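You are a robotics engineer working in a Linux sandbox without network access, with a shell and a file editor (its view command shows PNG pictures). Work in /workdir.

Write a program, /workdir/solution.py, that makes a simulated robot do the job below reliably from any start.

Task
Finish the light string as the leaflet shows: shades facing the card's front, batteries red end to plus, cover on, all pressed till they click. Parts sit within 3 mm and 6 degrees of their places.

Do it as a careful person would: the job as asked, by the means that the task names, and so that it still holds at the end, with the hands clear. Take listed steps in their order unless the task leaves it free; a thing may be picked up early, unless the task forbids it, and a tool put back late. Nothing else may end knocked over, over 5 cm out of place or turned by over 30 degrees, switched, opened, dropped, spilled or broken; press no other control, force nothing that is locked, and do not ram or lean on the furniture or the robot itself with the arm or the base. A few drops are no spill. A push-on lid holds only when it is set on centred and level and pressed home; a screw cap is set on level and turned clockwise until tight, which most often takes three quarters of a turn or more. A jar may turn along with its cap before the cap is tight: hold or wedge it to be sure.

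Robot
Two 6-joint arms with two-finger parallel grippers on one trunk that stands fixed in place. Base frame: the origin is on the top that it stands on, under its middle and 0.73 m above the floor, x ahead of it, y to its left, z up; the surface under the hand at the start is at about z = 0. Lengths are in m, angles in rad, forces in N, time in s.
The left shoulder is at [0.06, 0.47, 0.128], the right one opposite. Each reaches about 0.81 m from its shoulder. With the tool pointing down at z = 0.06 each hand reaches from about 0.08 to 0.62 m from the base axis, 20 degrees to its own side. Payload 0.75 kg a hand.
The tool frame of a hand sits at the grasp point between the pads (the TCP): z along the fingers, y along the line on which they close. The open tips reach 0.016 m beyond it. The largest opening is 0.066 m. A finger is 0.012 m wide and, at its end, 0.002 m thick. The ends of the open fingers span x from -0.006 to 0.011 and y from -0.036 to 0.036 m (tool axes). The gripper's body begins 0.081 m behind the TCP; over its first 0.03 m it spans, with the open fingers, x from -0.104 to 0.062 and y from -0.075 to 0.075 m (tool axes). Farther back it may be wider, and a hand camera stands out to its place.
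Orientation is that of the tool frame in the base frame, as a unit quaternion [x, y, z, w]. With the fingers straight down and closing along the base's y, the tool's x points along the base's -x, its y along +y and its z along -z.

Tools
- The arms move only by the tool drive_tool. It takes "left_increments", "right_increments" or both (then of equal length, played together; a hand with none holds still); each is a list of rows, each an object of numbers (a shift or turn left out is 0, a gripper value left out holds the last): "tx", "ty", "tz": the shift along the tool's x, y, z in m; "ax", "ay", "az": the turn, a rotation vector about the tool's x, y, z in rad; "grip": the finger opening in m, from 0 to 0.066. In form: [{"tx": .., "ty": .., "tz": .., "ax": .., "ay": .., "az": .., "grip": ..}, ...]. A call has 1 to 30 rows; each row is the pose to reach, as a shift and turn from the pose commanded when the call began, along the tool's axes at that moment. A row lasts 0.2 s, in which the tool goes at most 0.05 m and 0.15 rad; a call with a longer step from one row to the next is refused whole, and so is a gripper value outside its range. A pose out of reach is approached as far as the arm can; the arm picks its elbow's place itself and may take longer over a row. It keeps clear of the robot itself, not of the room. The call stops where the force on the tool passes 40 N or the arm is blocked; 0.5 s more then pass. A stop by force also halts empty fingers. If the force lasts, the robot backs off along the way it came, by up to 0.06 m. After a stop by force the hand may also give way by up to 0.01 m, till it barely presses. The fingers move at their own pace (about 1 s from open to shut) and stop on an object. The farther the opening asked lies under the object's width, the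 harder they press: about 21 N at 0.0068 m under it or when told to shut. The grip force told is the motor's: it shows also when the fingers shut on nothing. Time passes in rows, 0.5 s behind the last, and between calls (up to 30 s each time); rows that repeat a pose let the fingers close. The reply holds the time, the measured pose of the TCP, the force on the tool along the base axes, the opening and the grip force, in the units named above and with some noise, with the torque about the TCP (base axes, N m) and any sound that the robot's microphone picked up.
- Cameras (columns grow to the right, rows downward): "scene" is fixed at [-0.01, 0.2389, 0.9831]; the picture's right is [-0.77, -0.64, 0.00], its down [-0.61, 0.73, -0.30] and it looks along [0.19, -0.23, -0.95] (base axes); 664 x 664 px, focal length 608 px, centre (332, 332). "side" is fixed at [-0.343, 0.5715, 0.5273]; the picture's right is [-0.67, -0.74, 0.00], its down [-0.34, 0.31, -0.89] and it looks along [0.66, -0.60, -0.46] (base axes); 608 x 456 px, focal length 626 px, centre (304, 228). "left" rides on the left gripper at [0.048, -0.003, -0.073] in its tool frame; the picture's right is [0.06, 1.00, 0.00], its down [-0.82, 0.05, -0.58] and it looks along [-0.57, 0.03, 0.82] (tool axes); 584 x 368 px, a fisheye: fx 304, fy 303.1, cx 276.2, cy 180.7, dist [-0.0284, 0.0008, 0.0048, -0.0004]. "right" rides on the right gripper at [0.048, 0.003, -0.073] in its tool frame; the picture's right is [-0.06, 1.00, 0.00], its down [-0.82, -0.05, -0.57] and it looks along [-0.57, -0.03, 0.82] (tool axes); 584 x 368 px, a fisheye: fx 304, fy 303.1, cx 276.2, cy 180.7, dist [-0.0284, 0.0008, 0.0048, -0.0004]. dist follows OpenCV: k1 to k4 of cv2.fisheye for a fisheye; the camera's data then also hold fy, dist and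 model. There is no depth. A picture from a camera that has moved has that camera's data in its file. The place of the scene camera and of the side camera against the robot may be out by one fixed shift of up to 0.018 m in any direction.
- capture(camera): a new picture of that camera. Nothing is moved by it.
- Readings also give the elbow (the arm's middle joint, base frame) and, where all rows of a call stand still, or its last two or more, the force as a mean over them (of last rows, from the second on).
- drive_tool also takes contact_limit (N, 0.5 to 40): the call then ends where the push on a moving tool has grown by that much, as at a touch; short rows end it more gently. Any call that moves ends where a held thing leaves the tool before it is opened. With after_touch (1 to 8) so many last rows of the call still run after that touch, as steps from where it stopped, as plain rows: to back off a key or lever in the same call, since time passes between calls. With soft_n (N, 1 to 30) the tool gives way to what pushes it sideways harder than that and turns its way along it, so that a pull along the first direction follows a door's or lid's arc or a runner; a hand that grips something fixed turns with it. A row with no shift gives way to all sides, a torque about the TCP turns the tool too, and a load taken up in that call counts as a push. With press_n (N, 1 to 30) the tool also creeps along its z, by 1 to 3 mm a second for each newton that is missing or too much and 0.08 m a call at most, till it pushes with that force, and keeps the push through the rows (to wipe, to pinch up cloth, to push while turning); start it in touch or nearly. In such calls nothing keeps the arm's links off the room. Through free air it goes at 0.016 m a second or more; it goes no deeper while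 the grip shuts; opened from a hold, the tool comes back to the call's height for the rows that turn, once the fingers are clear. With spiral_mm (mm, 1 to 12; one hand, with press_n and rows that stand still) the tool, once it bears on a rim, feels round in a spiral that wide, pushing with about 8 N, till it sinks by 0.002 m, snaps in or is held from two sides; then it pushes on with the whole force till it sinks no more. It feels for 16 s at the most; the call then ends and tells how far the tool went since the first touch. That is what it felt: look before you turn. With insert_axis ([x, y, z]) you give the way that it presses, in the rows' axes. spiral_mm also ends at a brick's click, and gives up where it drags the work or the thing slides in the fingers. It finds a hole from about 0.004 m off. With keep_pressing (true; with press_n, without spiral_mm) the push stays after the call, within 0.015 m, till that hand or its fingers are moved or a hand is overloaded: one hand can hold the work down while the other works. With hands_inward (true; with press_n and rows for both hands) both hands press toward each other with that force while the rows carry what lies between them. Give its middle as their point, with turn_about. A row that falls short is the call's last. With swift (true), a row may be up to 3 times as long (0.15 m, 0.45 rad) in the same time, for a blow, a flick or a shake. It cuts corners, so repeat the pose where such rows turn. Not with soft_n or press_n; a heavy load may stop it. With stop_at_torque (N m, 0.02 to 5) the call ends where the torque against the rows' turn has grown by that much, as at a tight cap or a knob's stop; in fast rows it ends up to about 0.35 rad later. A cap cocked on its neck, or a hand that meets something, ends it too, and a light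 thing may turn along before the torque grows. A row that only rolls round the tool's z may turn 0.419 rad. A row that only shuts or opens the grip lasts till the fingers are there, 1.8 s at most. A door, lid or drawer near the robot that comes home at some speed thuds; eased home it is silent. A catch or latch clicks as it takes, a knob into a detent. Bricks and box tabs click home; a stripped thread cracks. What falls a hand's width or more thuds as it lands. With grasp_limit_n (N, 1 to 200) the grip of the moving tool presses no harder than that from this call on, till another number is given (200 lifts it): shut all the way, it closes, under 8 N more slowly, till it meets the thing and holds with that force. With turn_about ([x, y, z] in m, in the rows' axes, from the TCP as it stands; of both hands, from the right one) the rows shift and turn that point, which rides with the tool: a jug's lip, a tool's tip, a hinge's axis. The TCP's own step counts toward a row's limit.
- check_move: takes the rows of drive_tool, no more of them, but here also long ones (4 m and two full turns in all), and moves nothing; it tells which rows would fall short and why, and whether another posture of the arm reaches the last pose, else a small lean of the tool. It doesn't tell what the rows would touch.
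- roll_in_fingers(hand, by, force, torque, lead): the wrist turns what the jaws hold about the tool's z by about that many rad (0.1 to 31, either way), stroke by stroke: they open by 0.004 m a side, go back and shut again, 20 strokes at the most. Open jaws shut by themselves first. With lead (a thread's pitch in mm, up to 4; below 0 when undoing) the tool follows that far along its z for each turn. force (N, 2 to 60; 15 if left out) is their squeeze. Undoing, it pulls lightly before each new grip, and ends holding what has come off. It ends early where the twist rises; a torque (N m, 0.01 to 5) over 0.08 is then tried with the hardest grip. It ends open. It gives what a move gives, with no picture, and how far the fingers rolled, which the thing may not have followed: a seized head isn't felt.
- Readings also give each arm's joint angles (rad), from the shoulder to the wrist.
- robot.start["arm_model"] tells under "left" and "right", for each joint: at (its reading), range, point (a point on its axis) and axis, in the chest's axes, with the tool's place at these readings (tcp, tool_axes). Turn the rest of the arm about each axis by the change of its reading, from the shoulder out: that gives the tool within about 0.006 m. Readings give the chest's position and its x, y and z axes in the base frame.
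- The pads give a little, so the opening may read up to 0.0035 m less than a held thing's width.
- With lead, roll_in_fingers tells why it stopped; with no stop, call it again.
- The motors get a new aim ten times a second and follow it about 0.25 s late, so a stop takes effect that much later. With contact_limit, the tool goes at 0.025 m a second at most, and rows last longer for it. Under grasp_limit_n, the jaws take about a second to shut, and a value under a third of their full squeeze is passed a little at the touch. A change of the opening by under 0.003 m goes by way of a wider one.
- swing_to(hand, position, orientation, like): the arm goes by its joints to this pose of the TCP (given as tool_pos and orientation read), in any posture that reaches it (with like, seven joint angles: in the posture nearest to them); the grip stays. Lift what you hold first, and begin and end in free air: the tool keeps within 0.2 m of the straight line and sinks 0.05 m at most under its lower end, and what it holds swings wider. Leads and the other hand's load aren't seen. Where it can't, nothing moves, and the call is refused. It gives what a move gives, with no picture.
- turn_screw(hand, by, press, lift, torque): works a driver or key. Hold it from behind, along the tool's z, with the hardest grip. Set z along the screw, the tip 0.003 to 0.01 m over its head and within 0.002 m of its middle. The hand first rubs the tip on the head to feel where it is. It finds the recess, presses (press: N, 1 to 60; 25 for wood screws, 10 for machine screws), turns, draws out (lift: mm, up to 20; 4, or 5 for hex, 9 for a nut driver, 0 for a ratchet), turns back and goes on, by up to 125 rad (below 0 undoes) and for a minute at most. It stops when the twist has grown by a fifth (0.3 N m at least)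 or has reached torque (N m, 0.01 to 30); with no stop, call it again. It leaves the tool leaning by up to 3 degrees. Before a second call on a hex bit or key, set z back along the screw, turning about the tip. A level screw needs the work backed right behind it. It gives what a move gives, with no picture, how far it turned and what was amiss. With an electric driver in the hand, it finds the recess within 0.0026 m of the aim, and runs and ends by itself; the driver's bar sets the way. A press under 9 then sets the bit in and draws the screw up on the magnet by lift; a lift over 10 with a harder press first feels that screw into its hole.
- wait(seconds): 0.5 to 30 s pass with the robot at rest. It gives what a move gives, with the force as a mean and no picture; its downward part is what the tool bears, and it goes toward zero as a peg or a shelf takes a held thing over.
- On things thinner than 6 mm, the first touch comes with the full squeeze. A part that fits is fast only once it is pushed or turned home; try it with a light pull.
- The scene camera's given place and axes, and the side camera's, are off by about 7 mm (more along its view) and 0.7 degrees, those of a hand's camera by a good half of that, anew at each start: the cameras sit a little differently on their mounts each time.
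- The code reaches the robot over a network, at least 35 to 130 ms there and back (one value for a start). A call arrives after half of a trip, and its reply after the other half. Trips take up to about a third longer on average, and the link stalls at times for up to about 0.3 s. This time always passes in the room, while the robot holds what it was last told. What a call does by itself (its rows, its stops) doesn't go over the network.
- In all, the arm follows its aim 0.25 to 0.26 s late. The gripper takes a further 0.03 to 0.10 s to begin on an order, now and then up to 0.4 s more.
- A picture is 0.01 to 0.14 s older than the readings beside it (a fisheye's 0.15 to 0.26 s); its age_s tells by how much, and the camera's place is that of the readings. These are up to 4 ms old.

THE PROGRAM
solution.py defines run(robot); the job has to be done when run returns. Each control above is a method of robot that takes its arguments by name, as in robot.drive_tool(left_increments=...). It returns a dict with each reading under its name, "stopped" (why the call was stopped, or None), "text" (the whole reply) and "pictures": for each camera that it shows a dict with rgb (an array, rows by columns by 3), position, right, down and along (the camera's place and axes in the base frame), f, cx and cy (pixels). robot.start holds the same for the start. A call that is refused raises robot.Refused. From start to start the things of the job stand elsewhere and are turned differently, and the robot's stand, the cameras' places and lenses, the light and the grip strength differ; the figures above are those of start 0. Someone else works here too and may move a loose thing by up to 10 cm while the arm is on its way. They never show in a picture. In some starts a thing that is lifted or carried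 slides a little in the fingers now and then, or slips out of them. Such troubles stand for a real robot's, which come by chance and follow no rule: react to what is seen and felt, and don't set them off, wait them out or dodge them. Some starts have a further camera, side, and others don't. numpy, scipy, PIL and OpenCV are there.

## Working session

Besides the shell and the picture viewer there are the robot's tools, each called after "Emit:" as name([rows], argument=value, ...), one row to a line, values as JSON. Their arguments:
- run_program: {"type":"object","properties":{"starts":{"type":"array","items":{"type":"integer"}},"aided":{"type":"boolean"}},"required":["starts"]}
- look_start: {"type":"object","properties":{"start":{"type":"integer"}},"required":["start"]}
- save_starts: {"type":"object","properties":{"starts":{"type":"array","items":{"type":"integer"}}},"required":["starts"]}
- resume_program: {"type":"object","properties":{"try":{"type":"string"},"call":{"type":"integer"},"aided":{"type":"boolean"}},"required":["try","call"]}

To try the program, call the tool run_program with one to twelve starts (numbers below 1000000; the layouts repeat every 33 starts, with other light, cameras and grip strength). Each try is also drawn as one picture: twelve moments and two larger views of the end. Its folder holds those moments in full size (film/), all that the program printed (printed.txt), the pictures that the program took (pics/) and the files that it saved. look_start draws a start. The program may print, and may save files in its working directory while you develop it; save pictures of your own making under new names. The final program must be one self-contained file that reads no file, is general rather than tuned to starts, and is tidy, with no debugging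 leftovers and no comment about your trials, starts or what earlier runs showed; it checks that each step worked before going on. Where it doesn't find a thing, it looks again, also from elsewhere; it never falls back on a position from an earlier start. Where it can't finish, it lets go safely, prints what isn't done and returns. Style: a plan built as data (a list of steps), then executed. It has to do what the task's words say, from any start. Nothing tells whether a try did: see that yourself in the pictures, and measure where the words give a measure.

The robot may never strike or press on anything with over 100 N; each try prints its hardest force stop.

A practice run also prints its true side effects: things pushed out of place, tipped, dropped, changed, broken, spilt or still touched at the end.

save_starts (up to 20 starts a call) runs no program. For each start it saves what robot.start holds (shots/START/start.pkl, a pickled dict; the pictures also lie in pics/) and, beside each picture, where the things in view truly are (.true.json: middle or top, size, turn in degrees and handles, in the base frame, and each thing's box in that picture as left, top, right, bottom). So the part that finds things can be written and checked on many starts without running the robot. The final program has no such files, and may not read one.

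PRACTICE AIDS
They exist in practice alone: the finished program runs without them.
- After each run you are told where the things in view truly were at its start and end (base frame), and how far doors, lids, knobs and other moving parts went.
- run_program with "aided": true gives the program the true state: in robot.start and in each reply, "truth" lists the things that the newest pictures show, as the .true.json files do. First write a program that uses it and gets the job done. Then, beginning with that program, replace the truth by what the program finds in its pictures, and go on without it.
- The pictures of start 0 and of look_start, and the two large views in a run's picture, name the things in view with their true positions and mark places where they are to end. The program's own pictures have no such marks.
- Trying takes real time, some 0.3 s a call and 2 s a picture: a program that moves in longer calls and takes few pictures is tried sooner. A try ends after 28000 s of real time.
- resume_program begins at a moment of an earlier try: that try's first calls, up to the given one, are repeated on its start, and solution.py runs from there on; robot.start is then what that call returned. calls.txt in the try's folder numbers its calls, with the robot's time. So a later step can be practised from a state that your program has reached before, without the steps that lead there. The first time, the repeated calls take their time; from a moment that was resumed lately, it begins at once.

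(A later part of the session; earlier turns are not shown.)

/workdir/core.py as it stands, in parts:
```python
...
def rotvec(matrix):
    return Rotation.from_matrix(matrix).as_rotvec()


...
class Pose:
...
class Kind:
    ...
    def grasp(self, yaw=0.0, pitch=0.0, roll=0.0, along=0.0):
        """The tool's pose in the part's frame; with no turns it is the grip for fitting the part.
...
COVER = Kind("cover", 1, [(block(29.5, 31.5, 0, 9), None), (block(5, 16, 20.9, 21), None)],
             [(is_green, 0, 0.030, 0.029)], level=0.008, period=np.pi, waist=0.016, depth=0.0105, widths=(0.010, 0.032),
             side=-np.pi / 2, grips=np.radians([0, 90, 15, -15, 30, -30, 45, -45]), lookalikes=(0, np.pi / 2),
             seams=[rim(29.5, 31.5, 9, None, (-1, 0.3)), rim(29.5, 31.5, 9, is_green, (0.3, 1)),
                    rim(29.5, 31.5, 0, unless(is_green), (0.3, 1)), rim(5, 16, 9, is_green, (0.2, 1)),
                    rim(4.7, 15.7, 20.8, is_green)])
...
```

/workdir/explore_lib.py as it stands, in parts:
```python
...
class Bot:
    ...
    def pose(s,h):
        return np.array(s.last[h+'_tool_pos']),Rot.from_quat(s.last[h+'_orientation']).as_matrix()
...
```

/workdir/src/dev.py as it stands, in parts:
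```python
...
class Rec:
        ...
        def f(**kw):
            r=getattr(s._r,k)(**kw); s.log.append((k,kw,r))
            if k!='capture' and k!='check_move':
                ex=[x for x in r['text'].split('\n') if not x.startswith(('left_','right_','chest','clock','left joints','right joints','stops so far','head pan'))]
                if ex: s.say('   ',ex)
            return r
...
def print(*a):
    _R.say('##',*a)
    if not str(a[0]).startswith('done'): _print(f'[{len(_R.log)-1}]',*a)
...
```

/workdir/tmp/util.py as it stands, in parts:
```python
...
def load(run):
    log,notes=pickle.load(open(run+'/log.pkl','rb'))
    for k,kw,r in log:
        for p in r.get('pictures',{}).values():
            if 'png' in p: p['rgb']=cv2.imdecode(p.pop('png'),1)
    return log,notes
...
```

```bash
cd /workdir; sed -n 1,340p src/g_job.py
```

```text
# ---------------------------------------------------------------- the job

CARRY = 0.074  # the height of a part's underside on its way
SLACK = 0.014  # by which the fingers are wider than a part as they go down round it
APPROACH = 0.045  # the stretch over which a hand goes along its fingers to a part
WORKING = 0.565  # the farthest from its foot that an arm works well
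LEANING = 1.0  # the most by which a hand leans as it grips or sets down
STANCES = (  # for looking at a point: its place in the tool frame, the hand's pitch, and a cost
    ((-0.07, 0, 0.10), 0, 0), ((-0.04, 0, 0.10), 0, 0.7), ((0, 0, 0.12), 0, 1.5), ((-0.12, 0, 0.10), 0, 1.6),
    ((-0.07, 0, 0.10), 0.3, 1.7), ((-0.03, 0, 0.11), -0.45, 2.0), ((-0.07, 0, 0.10), 0.55, 2.2),
    ((-0.16, 0, 0.08), 0, 2.3))
SLIDES = list(product((0, 0.2, -0.2, 0.4, -0.4, 0.65, -0.65), (0, 0.006)))  # of a part in the fingers: turn and shift
REGRIPS = (0, 0.006, -0.006, 0.012, -0.012)  # shifts along a part, to get between the pegs of its rack
SEARCH = 0.0014 * np.array([  # shifts along the tool's axes to try where a part catches
    (0, 0, 0), (1, 0, 0), (-1, 0, 0), (0, 1, 0), (0, -1, 0), (1, 1, 0), (-1, -1, 0), (1, -1, 0), (-1, 1, 0)])


def raised(tool, part):
    """A tool pose lifted by as much as takes a part from this pose to the height for carrying it."""
    return tool.shifted(UP * (CARRY - part.p[2] + 0.018 * (1 - part.R[2, 2])))


def backed(tool, distance):
    """A tool pose drawn back along the fingers."""
    return tool.shifted(-distance * tool.R[:, 2])


class Job:
    def __init__(self, robot):
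        self.robot = robot
        self.arms = [Arm(robot, name) for name in ("left", "right")]
        self.room = self.camera = self.overview = None

    # moving and looking

    def route(self, arm, pose, width, onward=()):
        """Joint readings along a clear way to a pose, from which the hand can go straight on to others; or None."""
        stops = [arm.joints_for(stop) for stop in (pose, *onward)]
        if any(q is None for q in stops) or not all(arm.path(a, b) for a, b in zip(stops, stops[1:])):
            return None
        for path in islice(self.room.routes(arm, stops[0], max(arm.width, width)), 3):
            if arm.permits(path[::-(len(path) // 20 + 1)][::-1] + stops[1:]):
                return path
        return None

    def can_work(self, arm, tool, raised):
        """Whether a hand can get down to a pose from above and up again, and has a little room there."""
        self.make_room(arm)
        play = [tool.nudged(arm.leeway * np.r_[UP * 15 * (-1) ** k, flat(k * np.pi / 2) - UP]) for k in np.arange(4)]
        return self.route(arm, raised, OPEN, [backed(tool, APPROACH), *play, tool, raised]) is not None

    def travel(self, arm, pose, grip=None, then=None):
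        """Takes one hand to a pose by a clear way, and from there straight on to another; the other stands aside."""
        self.make_room(arm)
        self.move(arm, pose, grip, then)

    def move(self, arm, pose, grip=None, then=None):
        path = self.route(arm, pose, grip or 0, [then] if then else [])
        if path is None:
            raise Trouble(f"the {arm.name} hand has no clear way to {np.round(pose.p, 3)}")
        onward = arm.path(path[-1], arm.reach(then), 0.02) if then else path[-1:]
        if onward is None:
            raise Trouble(f"the {arm.name} hand has no straight way to {np.round(then.p, 3)}")
        arm.follow(path + onward[1:], grip)

    def make_room(self, arm):
        for other in self.arms:
            if other is not arm:
                self.park(other)

    def park(self, arm):
        aside = hanging([0.33, arm.shoulder[1], 0.2])
        if np.linalg.norm(arm.true().p - aside.p) < 0.03:
            return
        if self.room:
            self.move(arm, aside, None if arm.load else OPEN)
        else:
            arm.go(aside, OPEN, pace=0.035)

    def nearest(self, point):
        return sorted(self.arms, key=lambda arm: np.linalg.norm(arm.foot - point))

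    def sight(self, arm):
        """Takes a picture with a hand; measures its load, and corrects its place by the card if that shows."""
        view = arm.look()
        if arm.load:
            self.measure_load(arm, view)
        for part in self.room.fitted:
            view.hide(part.pose @ part.kind.cloud)
        first, card = not arm.sightings, self.room.card
        if first:
            seen, scale = match_card(view, card, 0.06, np.radians(np.arange(-12, 13, 3)), (0.8, 0.9, 1, 1.1, 1.2))
            view.pose = card @ seen.inv() @ view.pose
            view.pose.p = card.p + (view.pose.p - card.p) / scale
        sigma = np.repeat([0.04, 0.015] if first else [0.01, 0.004], 3)
        pose, count, info = track_card(view, card, sigma, (10, 5, 3, 2))
        if count > (100 if first else 25 if np.linalg.norm(pose.p - view.pose.p) < 0.007 else 80):
            tool = pose @ arm.lens.inv()
            lever = np.eye(6)
            lever[3:, :3] = np.cross(np.eye(3), pose.p - tool.p).T
            arm.learn(view.read, view.q, tool, lever.T @ info @ lever / 0.3 ** 2)
        view.pose, view.clear = arm.true(view.read, view.q) @ arm.lens, arm.finger_mask(view)
        return view

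    def measure_load(self, arm, view):
        """Finds how the held part sits in the fingers, and hides it in the view."""
        kind, world = arm.load.kind, view.pose
        view.pose = arm.lens
        pads = np.array([PAD_X, 0, kind.depth])
        sigma = [0.03 if kind.profile else 0.01, 0.03, 0.01, 0.003, 0.001, 0.003]
        pose, best = None, 0.3
        for pivot, slide in SLIDES:
            slid = Pose(turn([0, pivot, 0]), pads + UP * slide) @ arm.load.pose.shifted(-pads)
            fit, share = fit_outline(view, kind, slid, sigma, REACHES)
            turned, shown = find_face(view, kind, fit) if kind.face and arm.load.turned else (fit, 0)
            score = share + 0.15 * np.clip(shown, 0, 1)
            if share > 0.4 and score > best + 0.1:
                pose, best = turned if shown > 0.3 else fit, score
                if share > 0.68:
                    break
        if arm.width < 0.004 or pose is None:
            raise Trouble(f"the {kind.name} is not in the fingers as it should be")
        arm.load.pose = pose
        view.hide(pose @ kind.cloud)
        view.pose = world

    def viewpoints(self, arm, point, preference, lift):
        """Poses from which a hand looks at a point on the table; preference gives the cost of each hand yaw."""
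        options = product(np.radians(np.arange(-180, 180, 15)), STANCES)
        for yaw, (seen, pitch, _) in sorted(options, key=lambda option: preference(option[0]) + option[1][2]):
            tool = hanging(point * [1, 1, 0], yaw, pitch)
            tool = tool.shifted(UP * lift - tool.R @ seen)
            if self.room.allows(arm, tool, margin=0.014):
                yield tool

    def look_at(self, arm, point, preference, lift=0.0):
        """A hand's view of a point on the table, or None if it has no way there."""
        self.make_room(arm)
        for tool in islice(self.viewpoints(arm, point, preference, lift), 30):
            path = self.route(arm, tool, OPEN, [tool.shifted(-UP * 0.01)])
            if path:
                arm.follow(path, OPEN)
                return self.sight(arm)
        return None

    def sweep(self):
        """The hands' views from high over the table and their middles, first where the fixed camera shows least."""
        points, colour, seen = self.overview.from_above([0.24, 0, 0], 0.56, 0.01)
        level = points.reshape(-1, 3)
        taken = np.minimum(self.room.gaps(level, self.room.holder), self.room.bounds(level)).reshape(seen.shape) < 0
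        shown = cv2.blur((is_plain(colour) & seen | taken).astype(np.float32), (17, 17))
        points, shown = points[40:73:16, 8::16].reshape(-1, 3), shown[40:73:16, 8::16].ravel()
        for point in points[shown.argsort()]:
            arm = self.nearest(point)[0]
            bearing = heading(point - arm.foot)
            if np.linalg.norm(point - arm.foot) > 0.12:
                view = self.look_at(arm, point, lambda yaw: abs(wrap(yaw - bearing)), lift=0.06)
                if view:
                    yield view, point

    # finding things

    def fixed_view(self, camera):
        """A picture of a fixed camera whose pose is corrected by the card, and the card's pose; or None."""
        view = camera.look()
        seen, _ = match_card(view, upright([0.25, 0, CARD_TOP]), 0.15, np.radians(np.arange(-21, 22, 3)))
        pose, count, _ = track_card(view, seen, [0.012] * 3 + [0.015] * 3, (6, 4, 2, 2))
        if count < 80:
            return None
        seen = view.pose @ pose.inv() @ seen
        card = upright([*seen.p[:2], CARD_TOP], seen.yaw)
        view.pose = card @ seen.inv() @ view.pose
        return view, card

    def take_bearings(self, arm):
        """Has an empty hand find its true place afresh, from two looks at the card."""
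        before, arm.sightings = arm.sightings, []
        side = np.sign(arm.shoulder[1])
        try:
            for place in ([-0.07, 0.17 * side, 0.14], [-0.04, 0.12 * side, 0.10]):
                self.travel(arm, hanging(self.room.card @ place), OPEN)
                if arm.lens is arm.nominal:
                    arm.find_fingers(arm.look())
                self.sight(arm)
        finally:
            arm.sightings = arm.sightings or before

    def survey(self):
        """Finds what is on the table, and has each hand take its bearings from the card."""
        self.stand_clear()
        for name in (name for name in ("scene", "side") if name in self.robot.start["pictures"]):
            self.camera = Camera(self.robot, name)
            found = self.fixed_view(self.camera)
            if found:
                break
        else:
            raise Trouble("the card is not in view")
        self.overview, card = found
        self.room = Room(card, track_leaflet(self.overview, match_leaflet(self.overview, card)))
        self.room.take_stock(self.overview, card.p, 0.5)
        for arm in self.arms[::-1]:
            if not arm.find_fingers(arm.camera.first):
                arm.find_fingers(arm.look())
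            self.take_bearings(arm)
            if arm.lens is arm.nominal or not arm.sightings:
                raise Trouble(f"the {arm.name} camera does not show its fingers and the card")
        if not self.room.find_twine(self.overview, card.p, 0.56):
            any(self.room.find_twine(view, point, 0.16) for view, point in self.sweep())

    def look_over(self):
        """A new view of the fixed camera, with the hands out of its way."""
        self.stand_clear()
        view = self.camera.look()
        view.pose = self.overview.pose
        return view

    def search(self, kind):
        """Looks over the table anew, with the fixed camera and then, while this kind is lacking, with the hands."""
        room = self.room
        self.overview, room.loose = self.look_over(), []
        room.take_stock(self.overview, room.card.p, 0.5)
        if room.lacks(kind):
            for view, point in self.sweep():
                room.take_stock(view, point, 0.16)
                if not room.lacks(kind):
                    break

    def choose(self, kind, arm):
        """The loose part of this kind that is in the way on the card, or else is handiest for an arm."""
        if self.room.lacks(kind):
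            self.search(kind)
        parts = [part for part in self.room.loose if part.kind is kind]
        if not parts:
            raise Trouble(f"no loose {kind.name} is to be seen")
        parts.sort(key=lambda part: np.linalg.norm(part.pose.p - arm.foot))
        return min(parts, key=lambda part: self.room.from_holder(part.pose) > 0)

    def starts(self, view, part):
        """Groups of poses from which a part's outline is sought in a view, the likeliest first."""
        room, kind, expected = self.room, part.kind, part.pose
        others = [other.pose.p for other in room.loose
                  if other is not part and other.kind is kind and other.score > 0.6]
        seen = [other.pose for other in room.sightings(view, kind, expected.p, 0.13, 0.2)
                if all(np.linalg.norm(other.pose.p - p) > 0.02 for p in others)]
        seen = sorted(seen, key=lambda pose: np.linalg.norm(pose.p - expected.p))[:3]
        seen.insert(0 if part.studied else len(seen), expected)
        if kind not in room.fallen:
            return [[upright([*pose.p[:2], expected.p[2]], pose.yaw + a) for a in kind.lookalikes or (0,)]
                    for pose in seen]
        ways = [way for pose in seen for way in ways_to_lie(view, kind, pose, room.floors(pose))]
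        pose = fit_fallen((*part.views, view)[-2:], kind, [expected, *ways], expected,
                          lambda pose: room.bounds(pose @ kind.cloud).min() > -0.025)
        if pose is None:
            return [[expected]] if part.studied else []
        return [[pose if pose.tilt > 0.12 else upright(pose.p, pose.yaw)]]

    def locate(self, view, part):
        """Measures a loose part's pose in a view, also if it lies some way off. Returns whether it is there."""
        kind, expected = part.kind, part.pose
        sigma = [0.003, 0.003, 0.1 if kind.lookalikes else 0.001, 0.01, 0.01, 0.002]
        view = self.room.without_fitted(view, kind)
        for starts in self.starts(view, part):
            pose, share = max((fit_outline(view, kind, start, sigma, REACHES) for start in starts),
                              key=lambda fit: fit[1])
            off = expected.inv() @ pose
            if share > (0.35 if part.tipped and part.studied and np.linalg.norm(off.p) < 0.005 else 0.5):
                pose = pose.spun((wrap(off.yaw, kind.period) if kind.lookalikes else 0) - off.yaw)
                moved = np.linalg.norm(off.p[:2]) > 0.01 or off.tilt > 0.3
                part.pose, part.score = pose if pose.tilt > 0.1 else upright(pose.p, pose.yaw), 2.0
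                part.studied, part.turned = True, (part.turned and not moved) or not kind.face
                part.views = (*part.views[-1:], view)
                return True
        return False

    def study(self, arm, part):
        """Looks at a loose part, from several sides if it fell or faces away. Returns whether it is there."""
        tried, hint, misses, fallen = [], None, 0, part.kind in self.room.fallen

        def cost(yaw):
            if hint is not None:
                return 2 * abs(wrap(yaw - hint))
            fresh = min([abs(wrap(yaw - before)) for before in tried] + [2.0])
            return 0.3 * abs(wrap(yaw - arm.true().yaw)) - 2 * fresh

        for _ in range(5):
            view = self.look_at(arm, part.pose.p, cost)
            tried.append(arm.true().yaw)
            if not (view and self.locate(view, part)):
                misses += 1
                if misses > fallen:
                    return False
                continue
            if not (part.turned or part.tipped):
                pose, shown = find_face(view, part.kind, part.pose)
                hint = pose.yaw if 0.06 < shown <= 0.4 and hint is None else None
                if shown > 0.4:
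                    part.pose, part.turned = pose, True
            if (part.turned or part.tipped) and len(part.views) > fallen:
                break
        return True

    def give_up(self, part):
        """Looks over the table again for a part that isn't as it was seen; a place that misleads twice is left."""
        doubted, part.score = part.score < 0.6, 0
        self.search(part.kind)
        for other in self.room.loose:
            if other.kind is part.kind and np.linalg.norm((other.pose.p - part.spotted.p)[:2]) < 0.015:
                other.score = 0.5
                if doubted:
                    self.room.loose.remove(other)
                    self.room.mistaken.append(other)
                elif self.room.fallen:
                    self.room.fallen.add(part.kind)
                break

    # taking parts

    def grasps(self, arm, part, for_fitting):
        """Clear grips on a loose part, the best first: its pose as one of its like poses, and how the hand takes it."""
        kind = part.kind
        poses = [part.pose.spun(a) for a in np.arange(0, 6.28, kind.period or np.pi / 12)]
        along = REGRIPS[part.misses % len(REGRIPS)] if kind.rest else 0
        if for_fitting:
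            options = product(poses, kind.leeway if part.turned else (), (0,), kind.rolls, (along,))
        elif part.tipped:
            options = product(poses, kind.grips, np.radians(np.arange(-180, 180, 6)), (0,), (0, -0.008, 0.008))
        else:
            options = product(poses, kind.grips, np.radians([0, 15, -15, 25, -25, 35, -35]), kind.rolls, (along,))
        outward = part.pose.p - arm.foot
        easiest = heading(outward) if np.linalg.norm(outward) < 0.2 else 0.0

        def cost(option):
            pose, yaw, pitch, roll, shift = option
            awry = abs(yaw) if for_fitting else 5 * abs(yaw - kind.squared(yaw))
            swing = abs(wrap(pose.yaw + kind.side + yaw - easiest))
            return 4 * awry + 8 * (abs(pitch) + abs(roll)) + 400 * abs(shift) + 0.3 * swing

        wedged = kind.lookalikes and self.room.from_holder(part.pose) < 0
        margins = (0.007, 0.001) + (-0.004,) * part.cramped + (-0.008,) * bool(wedged)
        for margin, (pose, *turns) in product(margins, sorted(options, key=cost)):
```

```bash
cd /workdir; sed -n 341,700p src/g_job.py
```

```text
            tool, opening = pose @ kind.grasp(*turns), kind.width(turns[0]) + SLACK
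            if (tool.tilt > np.pi - LEANING and not (part.tipped and abs(tool.R[2, 1]) > 0.135)
                    and self.room.allows(arm, tool.shifted(UP * 0.003), opening, margin, but=part)
                    and self.room.allows(arm, backed(tool, APPROACH), margin=abs(margin), but=part)
                    and self.room.allows(arm, raised(tool, pose))):
                yield pose, turns

    def grips(self, arms, part, for_fitting):
        """Those grips of these arms that the robot can get to."""
        for arm in arms:
            for pose, turns in self.grasps(arm, part, for_fitting):
                tool = pose @ part.kind.grasp(*turns)
                if self.can_work(arm, tool, raised(tool, pose)):
                    yield arm, pose, turns

    def pick(self, part, arm, pose, turns):
        """Takes a part up, after a last look at it. Returns False, with the hand raised, if it isn't as expected."""
        kind, (yaw, pitch, _, along) = part.kind, turns
        grasp, opening = kind.grasp(*turns), kind.width(yaw) + SLACK
        above = raised(pose @ grasp, pose)
        self.travel(arm, above, OPEN, then=backed(pose @ grasp, APPROACH))
        part.pose = pose
        there = self.locate(self.sight(arm), part)
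        waist = upright(UP * kind.waist)
        off = (part.pose @ waist).minus(pose @ waist)
        moved = np.linalg.norm(off[3:]) > 0.011 or abs(off[2]) > 0.25 or np.linalg.norm(off[:2]) > 0.4
        tool = (pose @ waist).nudged(off * [0, 0, 1, 1, 1, 1]) @ waist.inv() @ grasp
        if not there or moved or not self.can_work(arm, tool, raised(tool, pose)):
            part.studied = there
            arm.go(above)
            return False
        arm.go(backed(tool, 0.04), opening, tolerance=0.0015)
        arm.go(tool.shifted(UP * (0.015 if kind in self.room.fallen else 0.007)), pace=0.015, tolerance=0.001)
        arm.lower(tool, TOUCH, beyond=0.005 if kind.lookalikes else 0.0)
        arm.grip(0)
        part.views = ()
        if abs(arm.width - kind.width(kind.squared(yaw))) > 0.006:
            arm.grip(opening)
            arm.go(above)
            part.studied, part.misses = False, part.misses + 1
            return False
        self.room.loose.remove(part)
        part.misses, part.cramped = 0, False
        part.pose, arm.load = kind.grasp(kind.squared(yaw), pitch, 0, along).inv(), part
        if not part.turned:  # it is to be set down with another side to the front
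            part.pose = part.pose.spun(2 * np.pi / 3 - pose.yaw)
        arm.go(raised(tool, pose), pace=0.02)
        return True

    def free_points(self, arm, fitter):
        """Points of the table with room for an arm's load that the fitter reaches too, the best first."""
        room, kind = self.room, arm.load.kind
        points, colour, seen = self.overview.from_above([0.2, 0, 0], 0.36, 0.01)
        reach = np.linalg.norm(kind.extent[:2]) if kind.lookalikes else kind.extent[0]
        bare = cv2.distanceTransform((is_plain(colour) & seen).astype(np.uint8), cv2.DIST_L2, 3) * 0.01 > reach + 0.01
        points, bare = points[::2, ::2].reshape(-1, 3), bare[::2, ::2].ravel()
        gap = np.min([room.gaps(points, solid) for solid in room.solids(arm)] + [room.bounds(points)], 0) - reach
        far = np.max([np.linalg.norm(points - a.foot, axis=1) for a in (arm, fitter)], 0)
        way = np.linalg.norm(points - arm.true().p, axis=1)
        cost = 0.3 * ~bare + 3 * (0.04 - gap).clip(0) + abs(far - 0.3) + 0.3 * way
        roomy = np.min([np.linalg.norm(points - a.foot, axis=1) for a in self.arms], 0) > 0.22
        roomy &= (np.linalg.norm(points, axis=1) > 0.115) & (points[:, 0] > 0.07)
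        usable = np.flatnonzero((gap > 0.015) & (far < WORKING) & roomy)
        return points[usable[cost[usable].argsort()][:60]]

    def handy(self, arm, part):
        """Whether an arm can grip a part for fitting it or, if it has tipped over, so as to turn it up."""
        if part.tipped:
            return any(abs(turns[1]) < part.pose.tilt - 0.6 for _, turns in islice(self.grasps(arm, part, False), 1))
        return any(self.grasps(arm, Part(part.kind, upright(part.pose.p, part.pose.yaw), turned=True), True))

    def free_places(self, arm, fitter):
        """Poses in which an arm can set its load down, as upright as it can; first those handy for the fitter."""
        room, kind, grasp = self.room, arm.load.kind, arm.load.pose.inv()
        lean = np.pi - grasp.tilt
        axis = unit(np.cross(UP, grasp.R[:, 2])) if lean < 3 else grasp.R[:, 1]
        tilts = [tilt for tilt in sorted((*kind.tilts, 0.25)) if abs(lean - tilt) < LEANING]
        yaws = np.radians([0, 45, -45, 90, -90, 135, -135, 180])
        for choosy, tilt, point, yaw in product((True, False), tilts, self.free_points(arm, fitter), yaws):
            place = kind.resting(turn(UP * yaw) @ turn(axis * tilt), point)
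            tool = place @ grasp
            if (room.allows(arm, tool, arm.width + SLACK) and room.allows(arm, raised(tool, place))
                    and (not choosy or self.handy(fitter, Part(kind, place)))
                    and self.can_work(arm, tool, raised(tool, place))):
                yield place

    def set_down(self, arm, fitter):
        """Puts the load on the table, within the fitter's reach."""
        part = arm.load
        place = next(self.free_places(arm, fitter), None)
        if place is None:
            raise Trouble(f"there is no free place for the {part.kind.name}")
        tool = place @ part.pose.inv()
        self.travel(arm, raised(tool, place), then=tool.shifted(UP * 0.04))
        try:
            self.sight(arm)
        except Trouble:
            part.studied = False
            self.room.lose(part.kind)
        if self.room.allows(arm, place @ part.pose.inv(), bounds_only=True):
            tool = place @ part.pose.inv()
        arm.go(tool.shifted(UP * 0.03), pace=0.015)
        arm.lower(tool, TOUCH, step=0.003)
        self.let_go(arm, self.room.loose)
        if not part.tipped:
            part.pose.p[2] = 0
        if place.tilt > 0.1:
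            part.studied = False

    def let_go(self, arm, among, opening=None):
        """Opens the fingers where they are and lifts them clear; the part joins a list."""
        part, tool = arm.load, arm.true()
        arm.grip(min(opening or arm.width + SLACK, OPEN))
        arm.load, part.pose = None, tool @ part.pose
        if not part.tipped:
            part.pose = upright(part.pose.p, part.pose.yaw)
        among.append(part)
        arm.go(raised(tool, part.pose), pace=0.02)

    def unblock(self, part):
        """Moves a loose neighbour away from a part that cannot be gripped. Returns whether it found one to move."""
        for other in sorted(self.room.loose, key=lambda other: np.linalg.norm(other.pose.p - part.pose.p)):
            arms = self.nearest(other.pose.p)
            if other is not part and np.linalg.norm(other.pose.p - part.pose.p) < 0.08 and self.study(arms[0], other):
                grip = next(self.grips(arms, other, False), None)
                if grip and self.pick(other, *grip):
                    self.set_down(grip[0], grip[0])
                    return True
        return False

    def fetch(self, kind, seat):
        """Gets a part into a hand with the grip for fitting it, unless it has fallen onto the seat. Returns the arm."""
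        tool, arms = raised(seat @ kind.grasp(), seat), self.nearest(seat.p)
        arms = arms if np.linalg.norm(seat.p - arms[1].foot) < WORKING else arms[:1]
        able = [arm for arm in arms if self.room.allows(arm, tool, margin=0.004, bounds_only=True)]
        if not able:
            raise Trouble("neither hand reaches the place")
        for _ in range(10):
            part = self.choose(kind, able[0])
            if not (part.studied and part.turned):
                if not self.study(self.nearest(part.pose.p)[0], part):
                    self.give_up(part)
                    continue
                if part.lies_at(seat):
                    self.room.loose.remove(part)
                    self.room.fitted.append(part)
                    return able[0]
            direct = next(self.grips(able, part, True), None)
            grip = direct or next(self.grips(self.nearest(part.pose.p), part, False), None)
            if grip is None and not self.unblock(part):
                if part.cramped:
                    self.give_up(part)
                    raise Trouble(f"the {kind.name} cannot be gripped where it is")
                part.cramped = True
            if grip and self.pick(part, *grip):
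                if direct:
                    return grip[0]
                self.set_down(grip[0], grip[0] if grip[1].tilt > TIPPED else able[0])
        raise Trouble(f"the {kind.name} could not be taken up")

    # fitting parts

    def set_on(self, arm, seat, way):
        """Lowers the load onto its seat, trying a little to each side if it catches, and lets go of it there."""
        part, clicks = arm.load, arm.clicks
        over = raised(seat @ part.pose.inv(), seat)
        first = over.shifted(way.survey)
        self.travel(arm, first if self.room.allows(arm, first, arm.width, bounds_only=True) else over)
        self.sight(arm)
        arm.go(raised(seat @ part.pose.inv(), seat))
        for offset in SEARCH:
            arm.go((seat @ part.pose.inv()).shifted(UP * (way.hover + 0.004)), pace=0.015, tolerance=0.001)
            self.sight(arm)
            goal = seat.shifted(way.aim) @ part.pose.inv()
            goal = goal.shifted(goal.R @ offset)
            arm.go(goal.shifted(UP * way.hover), tolerance=0.0005)
            left = arm.lower(goal, way.force, way.entered)
            if arm.clicks > clicks or left < way.entered:
                self.let_go(arm, self.room.fitted, way.opening)
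                part.clicked = arm.clicks > clicks
                return part
            arm.budge(UP * max(way.hover - left, 0.005))
        raise Trouble(f"the {part.kind.name} does not go onto its place")

    def press(self, arm, point, yaw, force, slide=None):
        """Presses on a point with the shut fingertips, and may slide it along. Returns whether something clicked."""
        clicks, goal = arm.clicks, hanging(point, yaw)
        goal = goal.shifted(-goal.R @ [PAD_X, 0, TIP_Z])
        above = goal.shifted(UP * (CARRY + TIP_Z - goal.p[2]))
        self.travel(arm, above, 0.004)
        arm.go(goal.shifted(UP * 0.02), tolerance=0.001)
        self.sight(arm)
        arm.go(goal.shifted(UP * 0.014), tolerance=0.0007)
        arm.lower(goal, force)
        if slide is not None:
            arm.budge(slide)
        arm.go(above)
        return arm.clicks > clicks

    def adjust(self, arm, part, seat, force):
        """Grips a shade on its bulb, presses it if it hasn't clicked, and turns it to the front."""
        grasp = part.kind.grasp(np.clip(wrap(seat.yaw - part.pose.yaw) / 2, -0.5, 0.5))
        tool = upright([*seat.p[:2], part.pose.p[2]], part.pose.yaw) @ grasp
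        self.travel(arm, raised(tool, seat), OPEN, then=tool.shifted(UP * 0.045))
        self.sight(arm)
        arm.go(tool.shifted(UP * 0.04), part.kind.width(0) + SLACK, tolerance=0.001)
        arm.go(tool, pace=0.015, tolerance=0.0007)
        arm.grip(0)
        self.room.fitted.remove(part)
        low, clicks = part.pose.p[2] < seat.p[2] + 0.003, arm.clicks
        part.pose, arm.load = grasp.inv(), part
        if not part.clicked:
            arm.lower(arm.true().shifted(-UP * 0.004), force, free=arm.force[2])
        self.sight(arm)
        arm.roll(wrap((seat @ part.pose.inv()).yaw - arm.true().yaw))
        self.let_go(arm, self.room.fitted)
        part.clicked = arm.clicks > clicks or (arm.clicks == clicks and (part.clicked or low))

    def inspect(self, arm, part, seat):
        """Measures how a part lies at its seat. Returns its turn and shift from there."""
        kind = part.kind
        view = self.look_at(arm, seat.p, lambda yaw: 2 * abs(wrap(yaw - seat.yaw - kind.side)))
        if view is None:
            raise Trouble(f"the {arm.name} hand has no way to look at the {kind.name}")
        pose, share = fit_outline(view, kind, seat, [0.02, 0.02, 0.05, 0.002, 0.002, 0.004], (12, 6, 3, 2, 2))
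        if kind.face:
            pose, shown = find_face(view, kind, pose)
            pose = pose if shown > 0.2 else pose.spun(1.0)
        if share < 0.55:
            if not part.clicked:
                self.room.fitted.remove(part)
                self.room.lose(kind)
            raise Trouble(f"the {kind.name} is not seen on its place")
        part.pose = upright(pose.p, pose.yaw if kind.period else seat.yaw)
        return part.pose.minus(seat)

    def fit(self, kind, place, way):
        """Fits one part at a place on the card, and sees that it sits there."""
        seat = self.room.card @ upright(place)
        part = next((part for part in self.room.fitted
                     if part.kind is kind and np.linalg.norm((part.pose.p - seat.p)[:2]) < 0.012), None)
        arm = self.nearest(seat.p)[0]
        if part is None:
            arm = self.fetch(kind, seat)
            part = self.set_on(arm, seat, way) if arm.load else self.room.fitted[-1]
        for _ in range(3):
            if way.push and not part.clicked:
                part.clicked = self.press(arm, seat.p + UP * kind.extent[2], seat.yaw + kind.side, way.push)
            off = self.inspect(arm, part, seat)
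            home = off[5] < (0.004 if part.clicked else 0.001) and np.linalg.norm(off[3:5]) < 0.004
            if home and abs(off[2]) < np.radians(3.5):
                part.pose = seat
                return
            if not way.push:
                self.adjust(arm, part, seat, way.force)
        if not part.clicked:
            self.room.fitted.remove(part)
            self.room.loose.append(part)
            self.room.lose(kind)
        raise Trouble(f"the {kind.name} does not sit right")

    def card_shifts(self):
        """How far the card's ends lie from where they were at first."""
        view, ends = self.look_over(), self.room.card @ CARD_ENDS
        for part in self.room.fitted:
            view.hide(part.pose @ part.kind.cloud)
        pose, count, _ = track_card(view, self.room.card, [0.03] * 6, (8, 4, 2, 2), coloured=False)
        if count < 100:
            raise Trouble("the card is not in view")
        return view.on_level(view.pixels(ends, pose), CARD_TOP) - ends

    def seat_card(self):
        """Sees that the card lies in its holder; an end that has got onto the rim is slid back."""
        for _ in range(4):
            shift, end = max(zip(self.card_shifts(), CARD_ENDS), key=lambda pair: np.linalg.norm(pair[0]))
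            if np.linalg.norm(shift) < 0.0023:
                return
            point = self.room.card @ end
            back = -unit(shift) * min(np.linalg.norm(shift) + 0.002, 0.012)
            self.press(self.nearest(point)[0], point, self.room.card.yaw, 6, back)
        raise Trouble("the card does not lie in its holder")

    # after trouble, and at the end

    def withdraw(self, arm):
        """Lifts a hand from among the parts: straight up or, where its reach ends, at a slant."""
        tool = arm.true()
        rise = 0.095 - tool.p[2]
        outward = unit((tool.p - arm.foot) * [1, 1, 0])
        for way in (UP, -tool.R[:, 2], *(UP + slant * outward for slant in (0.5, -0.5, 1, -1))):
            goal = arm.joints_for(tool.shifted(way * rise / way[2]))
            path = None if goal is None else arm.path(arm.q, goal, 0.015)
            if path and arm.permits(path[1:]):
                arm.follow(path)
                return
        raise Trouble(f"the {arm.name} hand has no way up")

    def recover(self):
        """Lifts the hands, sets down what they hold, and takes new bearings in case the card has shifted."""
        for arm in self.arms:
            arm.ease()
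            if arm.load and arm.width < 0.004:
                self.room.lose(arm.load.kind)
                arm.load = None
            if not arm.load and arm.width < OPEN - 0.02 and arm.true().p[2] < 0.07:
                arm.grip(arm.width + 0.008)
            if arm.true().p[2] < 0.085:
                self.withdraw(arm)
            if arm.load:
                self.set_down(arm, arm)
        for arm in self.arms:
            if arm.sightings:
                self.take_bearings(arm)

    def stand_clear(self):
        for arm in self.arms:
            self.park(arm)
```

```bash
cd /workdir; cat tmp/x12.py; cat src/dev.py; cat tmp/util.py; cat tmp/t.sh; cat tmp/sum.py
```

```text
exec(open('/workdir/tmp/util.py').read())
ims=[]
for spec in sys.argv[1:]:
    run,cs=spec.split(':');log,notes=load(glob.glob(f'/workdir/runs/{run}')[0])
    for c in map(int,cs.split(',')):
        ns=[n for n in notes if n['t']=='fit' and n['call']==c and n['by']=='measure_load'];n=max(ns,key=lambda n:n['share'])
        v=View(log[c][2]['pictures'][n['arm']]);v.pose=Pose(*n['cam']);pose=Pose(*n['pose'])
        v.rgb=255*(v.rgb/255)**.6
        pts=np.vstack([e.points[used] for e,used,_ in edges_shown(v,COVER,pose)])
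        im=draw(v,v.pixels(pose@pts),2,(255,0,0));ims.append(im[130:720,270:870])
        print(spec,c,n['share'],pose.p*1000,np.degrees(rotvec(pose.R@COVER.grasp().R)))
sheet([cv2.resize(i,None,fx=.75,fy=.75,interpolation=cv2.INTER_AREA) for i in ims],3)


# ======== dev harness
import pickle as _pk, traceback as _tb, time as _time, sys as _sys
np.set_printoptions(suppress=True, linewidth=170, precision=1)
class Rec:
    def __init__(s, robot):
        s._r=robot; s.start=robot.start; s.Refused=robot.Refused; s.log=[('start',{},robot.start)]; s.notes=[]; s.lines=[]
    def say(s,*a):
        s.lines.append(f'[{len(s.log)-1}] '+' '.join(map(str,a)))
    def __getattr__(s,k):
        def f(**kw):
            r=getattr(s._r,k)(**kw); s.log.append((k,kw,r))
            if k!='capture' and k!='check_move':
                ex=[x for x in r['text'].split('\n') if not x.startswith(('left_','right_','chest','clock','left joints','right joints','stops so far','head pan'))]
                if ex: s.say('   ',ex)
            return r
        return f
    def save(s):
        for k,kw,r in s.log:
            for p in r.get('pictures',{}).values():
                if isinstance(p.get('rgb'),np.ndarray): p['png']=cv2.imencode('.png',p.pop('rgb'))[1]
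        _pk.dump((s.log,s.notes),open('log.pkl','wb'))
        open('trace.txt','w').write('\n'.join(s.lines)+'\n')
_R=None
def _P(p): return (p.R.copy(),p.p.copy())
def _s(p): return f'{p.p*1000} yaw {np.degrees(wrap(p.yaw)):.1f}'+(f' TILT {np.degrees(p.tilt):.0f}' if p.tilt>.05 else '')
def _hook(owner,name,after=None,before=None):
    g=globals(); f=g[name] if owner is None else getattr(owner,name)
    def w(*a,**k):
        c=before(*a,**k) if before else None
        r=f(*a,**k)
        if after: after(c,r,*a,**k)
        return r
    if owner is None: g[name]=w
    else: setattr(owner,name,w)
def _caller(): return _sys._getframe(3).f_code.co_name.replace('<genexpr>','locate')
def _look(c,v,arm):
    v.call=len(_R.log)-1; v.arm=arm.name
_hook(Arm,'look',_look)
def _fo(c,r,view,kind,guess,*a):
    if _caller()=='fit_fallen': return
    _R.notes.append(dict(t='fit',call=getattr(view,'call',None),arm=getattr(view,'arm',None),kind=kind.name,cam=_P(view.pose),guess=_P(guess),pose=_P(r[0]),share=r[1],by=_caller(),clear=np.packbits(view.clear>0)))
    if _caller() not in ('measure_load','locate'): _R.say('   fit',_caller(),kind.name,'share %.2f'%r[1],'moved',r[0].minus(guess)*1000,'at',r[0].p*1000)
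def _nf(): return len(_R.notes)
def _shares(c): return [n['share'] for n in _R.notes[c:] if n['t']=='fit'] or [0]
_hook(Job,'measure_load',lambda c,r,job,arm,v:_R.say('   load',arm.load.kind.name,'n',len(_shares(c[0])),'share %.2f'%max(_shares(c[0])),'moved',arm.load.pose.minus(c[1])*1000,'at',arm.load.pose.p*1000),lambda job,arm,v:(_nf(),arm.load.pose))
_hook(Job,'locate',lambda c,r,job,v,part:_R.say('   locate',r,part.kind.name,'share %.2f'%max(_shares(c[0])),'moved',part.pose.minus(c[1])[2:]*1000,'at',_s(part.pose)),lambda job,v,part:(_nf(),part.pose))
_hook(None,'fit_outline',_fo)
def _ff(c,r,view,kind,pose):
    _R.notes.append(dict(t='face',call=getattr(view,'call',None),arm=getattr(view,'arm',None),kind=kind.name,cam=_P(view.pose),pose=_P(r[0]),shown=r[1],clear=np.packbits(view.clear>0)))
    _R.say('   face shown %.2f'%r[1],'turn %.1f'%np.degrees(rotvec(pose.R.T@r[0].R)[2]),'yaw %.1f'%np.degrees(wrap(r[0].yaw)))
_hook(None,'find_face',_ff)
def _tc(c,r,view,card,*a,**k):
    _R.notes.append(dict(t='card',call=getattr(view,'call',len(_R.log)-1),arm=getattr(view,'arm',None),cam=_P(r[0]),prior=_P(view.pose),card=_P(card),count=r[1],info=r[2]))
    _R.say('   card',r[1],r[0].minus(view.pose)*1000)
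_hook(None,'track_card',_tc)
_hook(None,'track_leaflet',lambda c,r,v,g:_R.say('leaflet',_s(r),'from',_s(g)))
_hook(Arm,'find_fingers',lambda c,r,arm,v:_R.say('fingers',arm.name,r,arm.lens.minus(arm.nominal)*1000))
_hook(Room,'take_stock',lambda c,r,room,*a:_R.say('stock',(a[1][:2]*1000).round(),' '.join(f'{p.kind.name[:3]}{p.score:.2f}@{p.pose.p[0]*1000:.0f},{p.pose.p[1]*1000:.0f}' for p in room.loose)))
_hook(Room,'find_twine',lambda c,r,room,v,m,h:_R.say('twine',r,room.fixtures[-1][0].p*1000 if r else m*1000))
def _low_b(arm,goal,*a,**k): return len(_R.log)
def _low(c,r,arm,goal,*a,**k):
    rows=[x[2] for x in _R.log[c:]]
    _R.say('  lower',any('snap' in x['text'] for x in rows),'left %.1f'%(r*1000),'miss',(goal@[0,0,TIP_Z]-arm.true()@[0,0,TIP_Z])*1000,'z',np.array([x[arm.name+'_tool_pos'][2] for x in rows])[-9:]*1000,'Fz',np.array([x[arm.name+'_force'][2] for x in rows]))
_hook(Arm,'lower',_low,_low_b)
_hook(Job,'card_shifts',lambda c,r,job:_R.say('CARD SHIFTS',r.ravel()*1000))
_hook(Arm,'budge',lambda c,r,arm,h:_R.say('  lift',h*1000,'went',(arm.true()@[0,0,.025]-c)*1000,'F',arm.force),lambda arm,h:arm.true()@[0,0,.025])
_hook(Arm,'roll',lambda c,r,arm,a:_R.say('  roll %.1f'%np.degrees(a),'went',arm.true().minus(c)*1000),lambda arm,a:arm.true())
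_hook(Arm,'grip',lambda c,r,arm,w:_R.say('  grip',w,'->',arm.width,'tool',arm.true().p*1000,'Fz',arm.force[2]))
_hook(Job,'let_go',lambda c,r,*a,**k:_R.say('  let go',_s(c.pose)),lambda job,arm,*a:arm.load)
for _n in ('study','pick','set_down','set_on','press','adjust','search','give_up','recover','unblock','withdraw'):
    if hasattr(Job,_n): _hook(Job,_n,before=(lambda n:lambda job,*a,**k:_R.say(n.upper(),*[x.name if hasattr(x,'name') else x.kind.name+' '+_s(x.pose) if isinstance(x,Part) else _s(x) if isinstance(x,Pose) else np.degrees(x) if isinstance(x,list) else '' for x in a]))(_n))
_hook(Job,'inspect',lambda c,r,*a:_R.say('INSPECT',r*1000))
_run=run
_print=print
def print(*a):
    _R.say('##',*a)
    if not str(a[0]).startswith('done'): _print(f'[{len(_R.log)-1}]',*a)
def run(robot):
    global _R
    _R=Rec(robot); t=_time.process_time()
    try: _run(_R)
    except Exception: _print(_tb.format_exc()[-1500:])
    finally:
        _print('calls',len(_R.log),'pics',sum(k=='capture' for k,_,_ in _R.log),'cpu %.0f'%(_time.process_time()-t)); _R.save()
import sys; sys.path.insert(0,'/workdir')
from core import *
import pickle,json,glob
np.set_printoptions(suppress=True,linewidth=170,precision=2)
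class Fake:
    class Refused(Exception): pass
    def __init__(s,st): s.start=st
def start(i): return pickle.load(open(f'/workdir/shots/{i}/start.pkl','rb'))
def pic(f):
    d=json.load(open(f[:-4]+'.json'));d['rgb']=cv2.imread(f)[...,::-1];return d
def load(run):
    log,notes=pickle.load(open(run+'/log.pkl','rb'))
    for k,kw,r in log:
        for p in r.get('pictures',{}).values():
            if 'png' in p: p['rgb']=cv2.imdecode(p.pop('png'),1)
    return log,notes
def draw(v,pts,sc=2,col=(0,255,255),im=None,box=None):
    if im is None: im=cv2.resize(v.rgb.clip(0,255).astype(np.uint8),None,fx=sc,fy=sc,interpolation=cv2.INTER_CUBIC)
    for u in np.reshape(pts,(-1,2)):
        if np.isfinite(u).all() and abs(u).max()<3000: cv2.circle(im,tuple(((u+.5)*sc*16-8).astype(int).tolist()),14,col,-1,cv2.LINE_AA,4)
    return im
def sheet(ims,n,f='/workdir/tmp/a.png'):
    h=max(i.shape[0] for i in ims);w=max(i.shape[1] for i in ims);r=(len(ims)+n-1)//n
    S=np.zeros((r*h,n*w,3),np.uint8)
    for k,im in enumerate(ims): S[k//n*h:k//n*h+im.shape[0],k%n*w:k%n*w+im.shape[1]]=im
    cv2.imwrite(f,S[...,::-1])
def things(i):
    out=[]
    for f in sorted(glob.glob(f'/workdir/shots/{i}/pics/*.true.json')):
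        for t in json.load(open(f))['things']:
            if not any(o['name']==t['name'] and np.allclose(o['centre'],t['centre'],atol=.004) for o in out): out.append(t)
    return out
def named(i,n): return [t for t in things(i) if n in t['name']]
t () 
{ 
    awk -v a=$2 -v b=$3 '{n=substr($1,2)+0; if(n>=a&&n<=b)print}' runs/$1/trace.txt | grep -v "  card" | cut -c1-${4:-230}
}
import sys,glob,re,collections
for run in sorted(g for a in sys.argv[1:] for g in glob.glob(f'/workdir/runs/{a}*')):
    L=open(run+'/trace.txt').read().split('\n')
    heard=collections.Counter(re.findall(r"heard: ([^']*)",'\n'.join(L)))
    other=[l[:170] for l in L if ('##' in l and 'done:' not in l) or (("['" in l or '["' in l) and 'heard' not in l and 'stock' not in l)]
    steps=[];cur=[]
    for l in L:
        if 'SET_ON' in l: cur=['']
        if '  lower' in l and cur: cur.append(('T' if 'True' in l else 'f')+re.search(r'left (-?[\d.]+)',l)[1].split('.')[0])
        if 'SET_DOWN' in l: cur=[]
        if 'ADJUST' in l and cur: cur.append('ADJ')
        if 'PRESS' in l and cur: cur.append('P')
        if '## done' in l and cur: steps.append(','.join(cur[1:]));cur=[]
    print(run.split('/')[-1],dict(heard),'stage',sum('SET_DOWN' in l for l in L),'search',sum('SEARCH' in l for l in L),'twine',sum('twine' in l for l in L),[l.split('True')[1] for l in L if 'twine True' in l],'|',' '.join(steps))
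    for o in other[:14]: print('     ',o)
```

```bash
cd /workdir; ls runs | awk -F_ '{print $1}' | uniq -c | tr '\n' ';'; cat > tmp/x13.py <<'E'
exec(open('/workdir/tmp/util.py').read())
for run in sorted(glob.glob('/workdir/runs/03[23]_*')):
    log,notes=pickle.load(open(run+'/log.pkl','rb'))
    ns=[n for n in notes if n['t']=='fit' and n['by']=='measure_load' and n['kind']=='cover']
    cs=sorted({n['call'] for n in ns})
    out=[]
    for c in cs:
        n=[n for n in ns if n['call']==c][0];pose=Pose(*n['pose'])
        out.append('%d:%.2f(%.1f %.1f %.1f|%.1f)'%(c,n['share'],*(pose.p*1000),np.degrees(rotvec(pose.R@COVER.grasp().R))[1]))
    print(run[-9:],' '.join(out))
E
python3 tmp/x13.py; python3 tmp/sum.py 032 033 | grep -v '^   ' | sed 's/{.*|//' 
```

```text
      1 004;      2 005;      1 006;      1 007;      1 008;      1 009;      1 010;      4 011;      1 012;      6 013;     12 014;      5 015;      6 016;      4 017;      4 018;      6 019;     12 020;      8 023;      8 024;     12 025;     12 026;     12 027;     12 028;     12 029;      8 030;      4 031;     12 032;     12 033;start3000 624:0.92(-1.6 -0.1 27.0|-11.3) 659:0.84(2.8 -0.2 25.6|-1.0) 662:0.84(1.6 -0.1 26.1|0.5)
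start3001 679:0.86(3.8 -0.1 26.6|-0.9) 686:0.92(3.1 -0.1 26.8|0.4)
start3002 629:0.26(-9.2 -0.9 29.3|-18.5) 657:0.75(4.3 -0.3 25.5|-0.8) 661:0.96(3.3 -0.2 26.2|0.1)
start3003 619:0.12(-0.6 -0.2 34.4|-15.6) 647:0.69(3.6 -0.1 26.6|-0.6) 651:0.82(2.9 -0.3 26.5|1.1)
start3004 556:0.74(-1.8 -0.2 27.9|-11.5) 587:0.82(2.9 -0.3 26.4|-1.3) 592:0.91(1.5 -0.1 27.0|0.3)
start3005 574:0.11(-4.4 -0.1 33.7|-15.0) 603:0.85(3.0 -0.0 26.7|-1.0) 611:0.73(3.1 -0.0 26.6|-1.2) 633:0.80(3.8 -0.0 26.2|-2.1) 654:0.86(4.2 0.1 26.0|-3.9) 672:0.83(4.0 0.1 26.0|-4.0) 690:0.78(3.5 -0.0 26.3|-2.9) 710:0.79(3.5 0.1 26.3|-4.2) 722:0.77(3.3 0.0 26.3|-3.2) 742:0.80(3.5 0.1 26.2|-4.2) 759:0.81(3.3 0.2 26.3|-4.8) 782:0.86(2.3 -0.0 26.7|-2.2) 834:0.94(3.9 -0.1 27.0|0.4) 842:0.96(3.9 -0.2 29.8|0.5)
start3006 604:0.97(3.4 -0.3 27.0|0.3) 608:0.99(3.6 -0.3 26.8|0.5) 623:0.98(3.5 -0.2 26.7|0.2)
start3007 607:0.94(-4.1 -0.1 26.9|-26.1) 643:0.81(2.6 -0.2 26.2|-1.3) 647:0.94(1.6 -0.2 26.6|0.3)
start3008 587:0.82(-0.9 -0.2 28.0|-11.8) 620:0.78(5.8 -0.2 26.6|-0.3) 623:0.91(5.2 -0.2 26.8|0.6)
start3009 597:0.93(0.3 -0.0 27.7|-14.6) 631:0.72(3.3 0.1 26.1|-1.5) 634:0.92(2.3 -0.0 26.4|-0.1) 643:0.93(2.3 0.1 26.5|-0.1) 660:0.93(2.4 0.1 26.4|0.1)
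start3010 602:0.80(2.8 -0.1 27.6|-0.7) 634:0.68(4.0 -0.4 26.5|-0.9) 637:0.75(4.8 -0.3 26.1|-2.3) 659:0.83(5.2 -0.3 26.1|-3.9)
start3011 600:0.95(-0.9 -0.0 28.0|-15.6) 634:0.84(4.2 -0.0 26.9|-1.0) 637:0.84(3.7 -0.0 27.0|0.2)
start3012 531:0.96(-4.1 -0.2 27.1|-25.8) 568:0.83(3.4 -0.2 26.3|0.5) 574:0.97(3.3 -0.1 26.5|0.2)
start3013 
start3014 772:0.90(4.5 -0.1 31.5|-1.6) 776:0.91(4.5 -0.1 31.4|-1.6) 787:0.93(4.5 -0.0 31.5|-1.7) 811:0.93(4.4 -0.0 31.5|-1.8)
start3015 614:0.90(-7.5 -0.1 25.6|-35.9) 654:0.97(4.5 -0.2 26.9|1.0) 657:0.98(4.5 -0.2 27.0|0.8)
start3016 548:0.88(-1.7 -0.1 27.2|-12.1) 583:0.94(2.2 -0.1 26.4|0.5) 587:0.95(2.2 -0.1 26.3|0.5)
start3017 573:0.76(2.6 -0.1 26.4|-0.7) 576:0.93(2.7 -0.1 26.3|-0.6)
start3018 656:0.94(-2.6 -0.4 26.6|-15.1) 695:0.65(4.1 -0.7 25.7|0.1) 701:0.88(3.6 -0.5 26.2|0.1) 716:0.91(3.5 -0.4 26.2|0.3)
start3019 573:0.86(-4.3 -0.0 28.1|-19.8) 604:0.73(0.8 -0.1 26.9|-2.2) 609:0.91(-0.1 -0.1 27.2|-0.4)
start3020 577:0.52(-9.1 -1.3 29.1|-22.3) 610:0.90(4.0 -0.1 32.4|-1.2) 613:0.89(3.4 -0.1 32.6|-0.2)
start3021 548:0.93(-5.1 -0.4 27.3|-25.3) 582:0.86(1.4 -0.2 26.4|-1.9) 585:0.97(0.3 -0.2 26.8|-0.3)
start3022 549:0.19(-9.8 -0.9 24.8|-27.4) 578:0.84(4.6 -0.0 26.2|-1.4) 581:0.73(5.6 -0.3 25.2|-2.2) 597:0.84(5.7 -0.1 25.8|-3.9) 620:0.77(6.1 -0.3 25.3|-3.8) 635:0.77(6.5 -0.1 25.9|-2.9) 655:0.64(6.9 -0.2 24.8|-4.5) 677:0.71(8.1 -0.2 26.3|-0.8) 695:0.71(8.7 -0.1 26.4|-0.6) 714:0.63(7.8 -0.1 26.5|0.6) 732:0.82(4.9 -0.2 26.0|-0.9) 749:0.68(4.1 -0.1 32.7|-1.8) 798:0.82(3.5 -0.1 30.1|-0.8) 802:0.78(4.7 -0.1 29.5|-3.4) 823:0.73(4.1 0.0 29.8|-1.9)
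start3023 644:0.93(-3.5 -0.1 28.1|-23.8) 678:0.85(2.3 -0.0 26.8|-1.7) 681:0.91(1.2 -0.0 27.1|0.0) 699:0.82(1.4 -0.3 26.3|0.3) 718:0.95(0.9 -0.0 27.0|-1.3)
032_start3000  T0 T0 T0 T-0 f11,T-0 T0 f2,P,T-0 f3,P,T-1 T-0
032_start3001  T0 T-0 T1 T0 f11,f13,T-0 T0 f2,P,T-0 f10,f3,P,T-0 T-0
032_start3002  T-0 T0 f13,T1 T1 T0 T0 f3,P,T0 f3,P,T-0 T-0
032_start3003  T0 f12,T0 T-0 T2 T0 T0 f3,P,T-0 f3,P,T-0 T0
032_start3004  T0 T-0 T1 T0 T-0 T-0 f5,P,T0 f3,P,T0 T0
032_start3005  T0 T0 T0 T0 T-0 T-0 f2,P,T-0 f3,P,T0 T0
032_start3006  f12,T0 T-0 T0 T0 T-0 T-0 f10,f3,P,T-0 f2,P,T-0 f6,T-0
032_start3007  T0 T0 T1 T1 T-0 T0 f2,P,T-1 f2,P,T-0 T0
032_start3008  T0 T0 T1 T0 T0 T0 f11,f3,P,T-0 f2,P,T-0 T0
032_start3009  T-0 T0 T0 f13,T0 T0 T-0 f4,P,T-0 f4,P,T-0 f6,f6,T0
032_start3010  T0 T0 T1 T1 T-0 T0 f3,P,T0 f3,P,T0 f6,f2
032_start3011  T0 T0 T0 T0 T-0 f12,T0 f10,f4,P,T1 f3,P,T0 T0
033_start3012  T0 T-0 T1 T0 T-0 T0 f3,P,T-0 f4,P,T0 T-0
033_start3013  T0 T-0 T0 T0 T-0 T0 f4,P,T-0
033_start3014  T-0 T0 T0 T0 T1 T0 f2,P,T-0 f7,P,T-1 f7,f6,T-0
033_start3015  T0 T0 T1 T1 T-0 T0 f4,P,T0 f3,P,T0 T0
033_start3016  T0 T0 T0 T0 T-0 T0 f3,P,T-1 f3,P,T-0 T0
033_start3017  T0 T0 T1 T1 T-0 T0 f3,P,T0 T-1 T0
033_start3018  T0 T0 T0 T-0 T-0 T-0 f1,P,T-0 f3,P,T-0 f6,T-0
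033_start3019  T0 T0 T0 T1 T0 T0 f3,P,T1 f3,P,T1 T-0
033_start3020  T1 T0 T1 T0 T-0 T0 f3,P,T-0 f3,P,T-0 T0
033_start3021  T0 T0 T1 T0 T-0 T0 f3,P,T0 f3,P,T-0 T-0
033_start3022  T0 T-0 T0 T1 T-0 T0 f3,P,T-0 f3,P,T0 f5,f1,P,T0
033_start3023  T-0 T-0 T0 T1 T-0 T0 f4,P,T-0 f3,P,T-0 f6,f6,T-0
```

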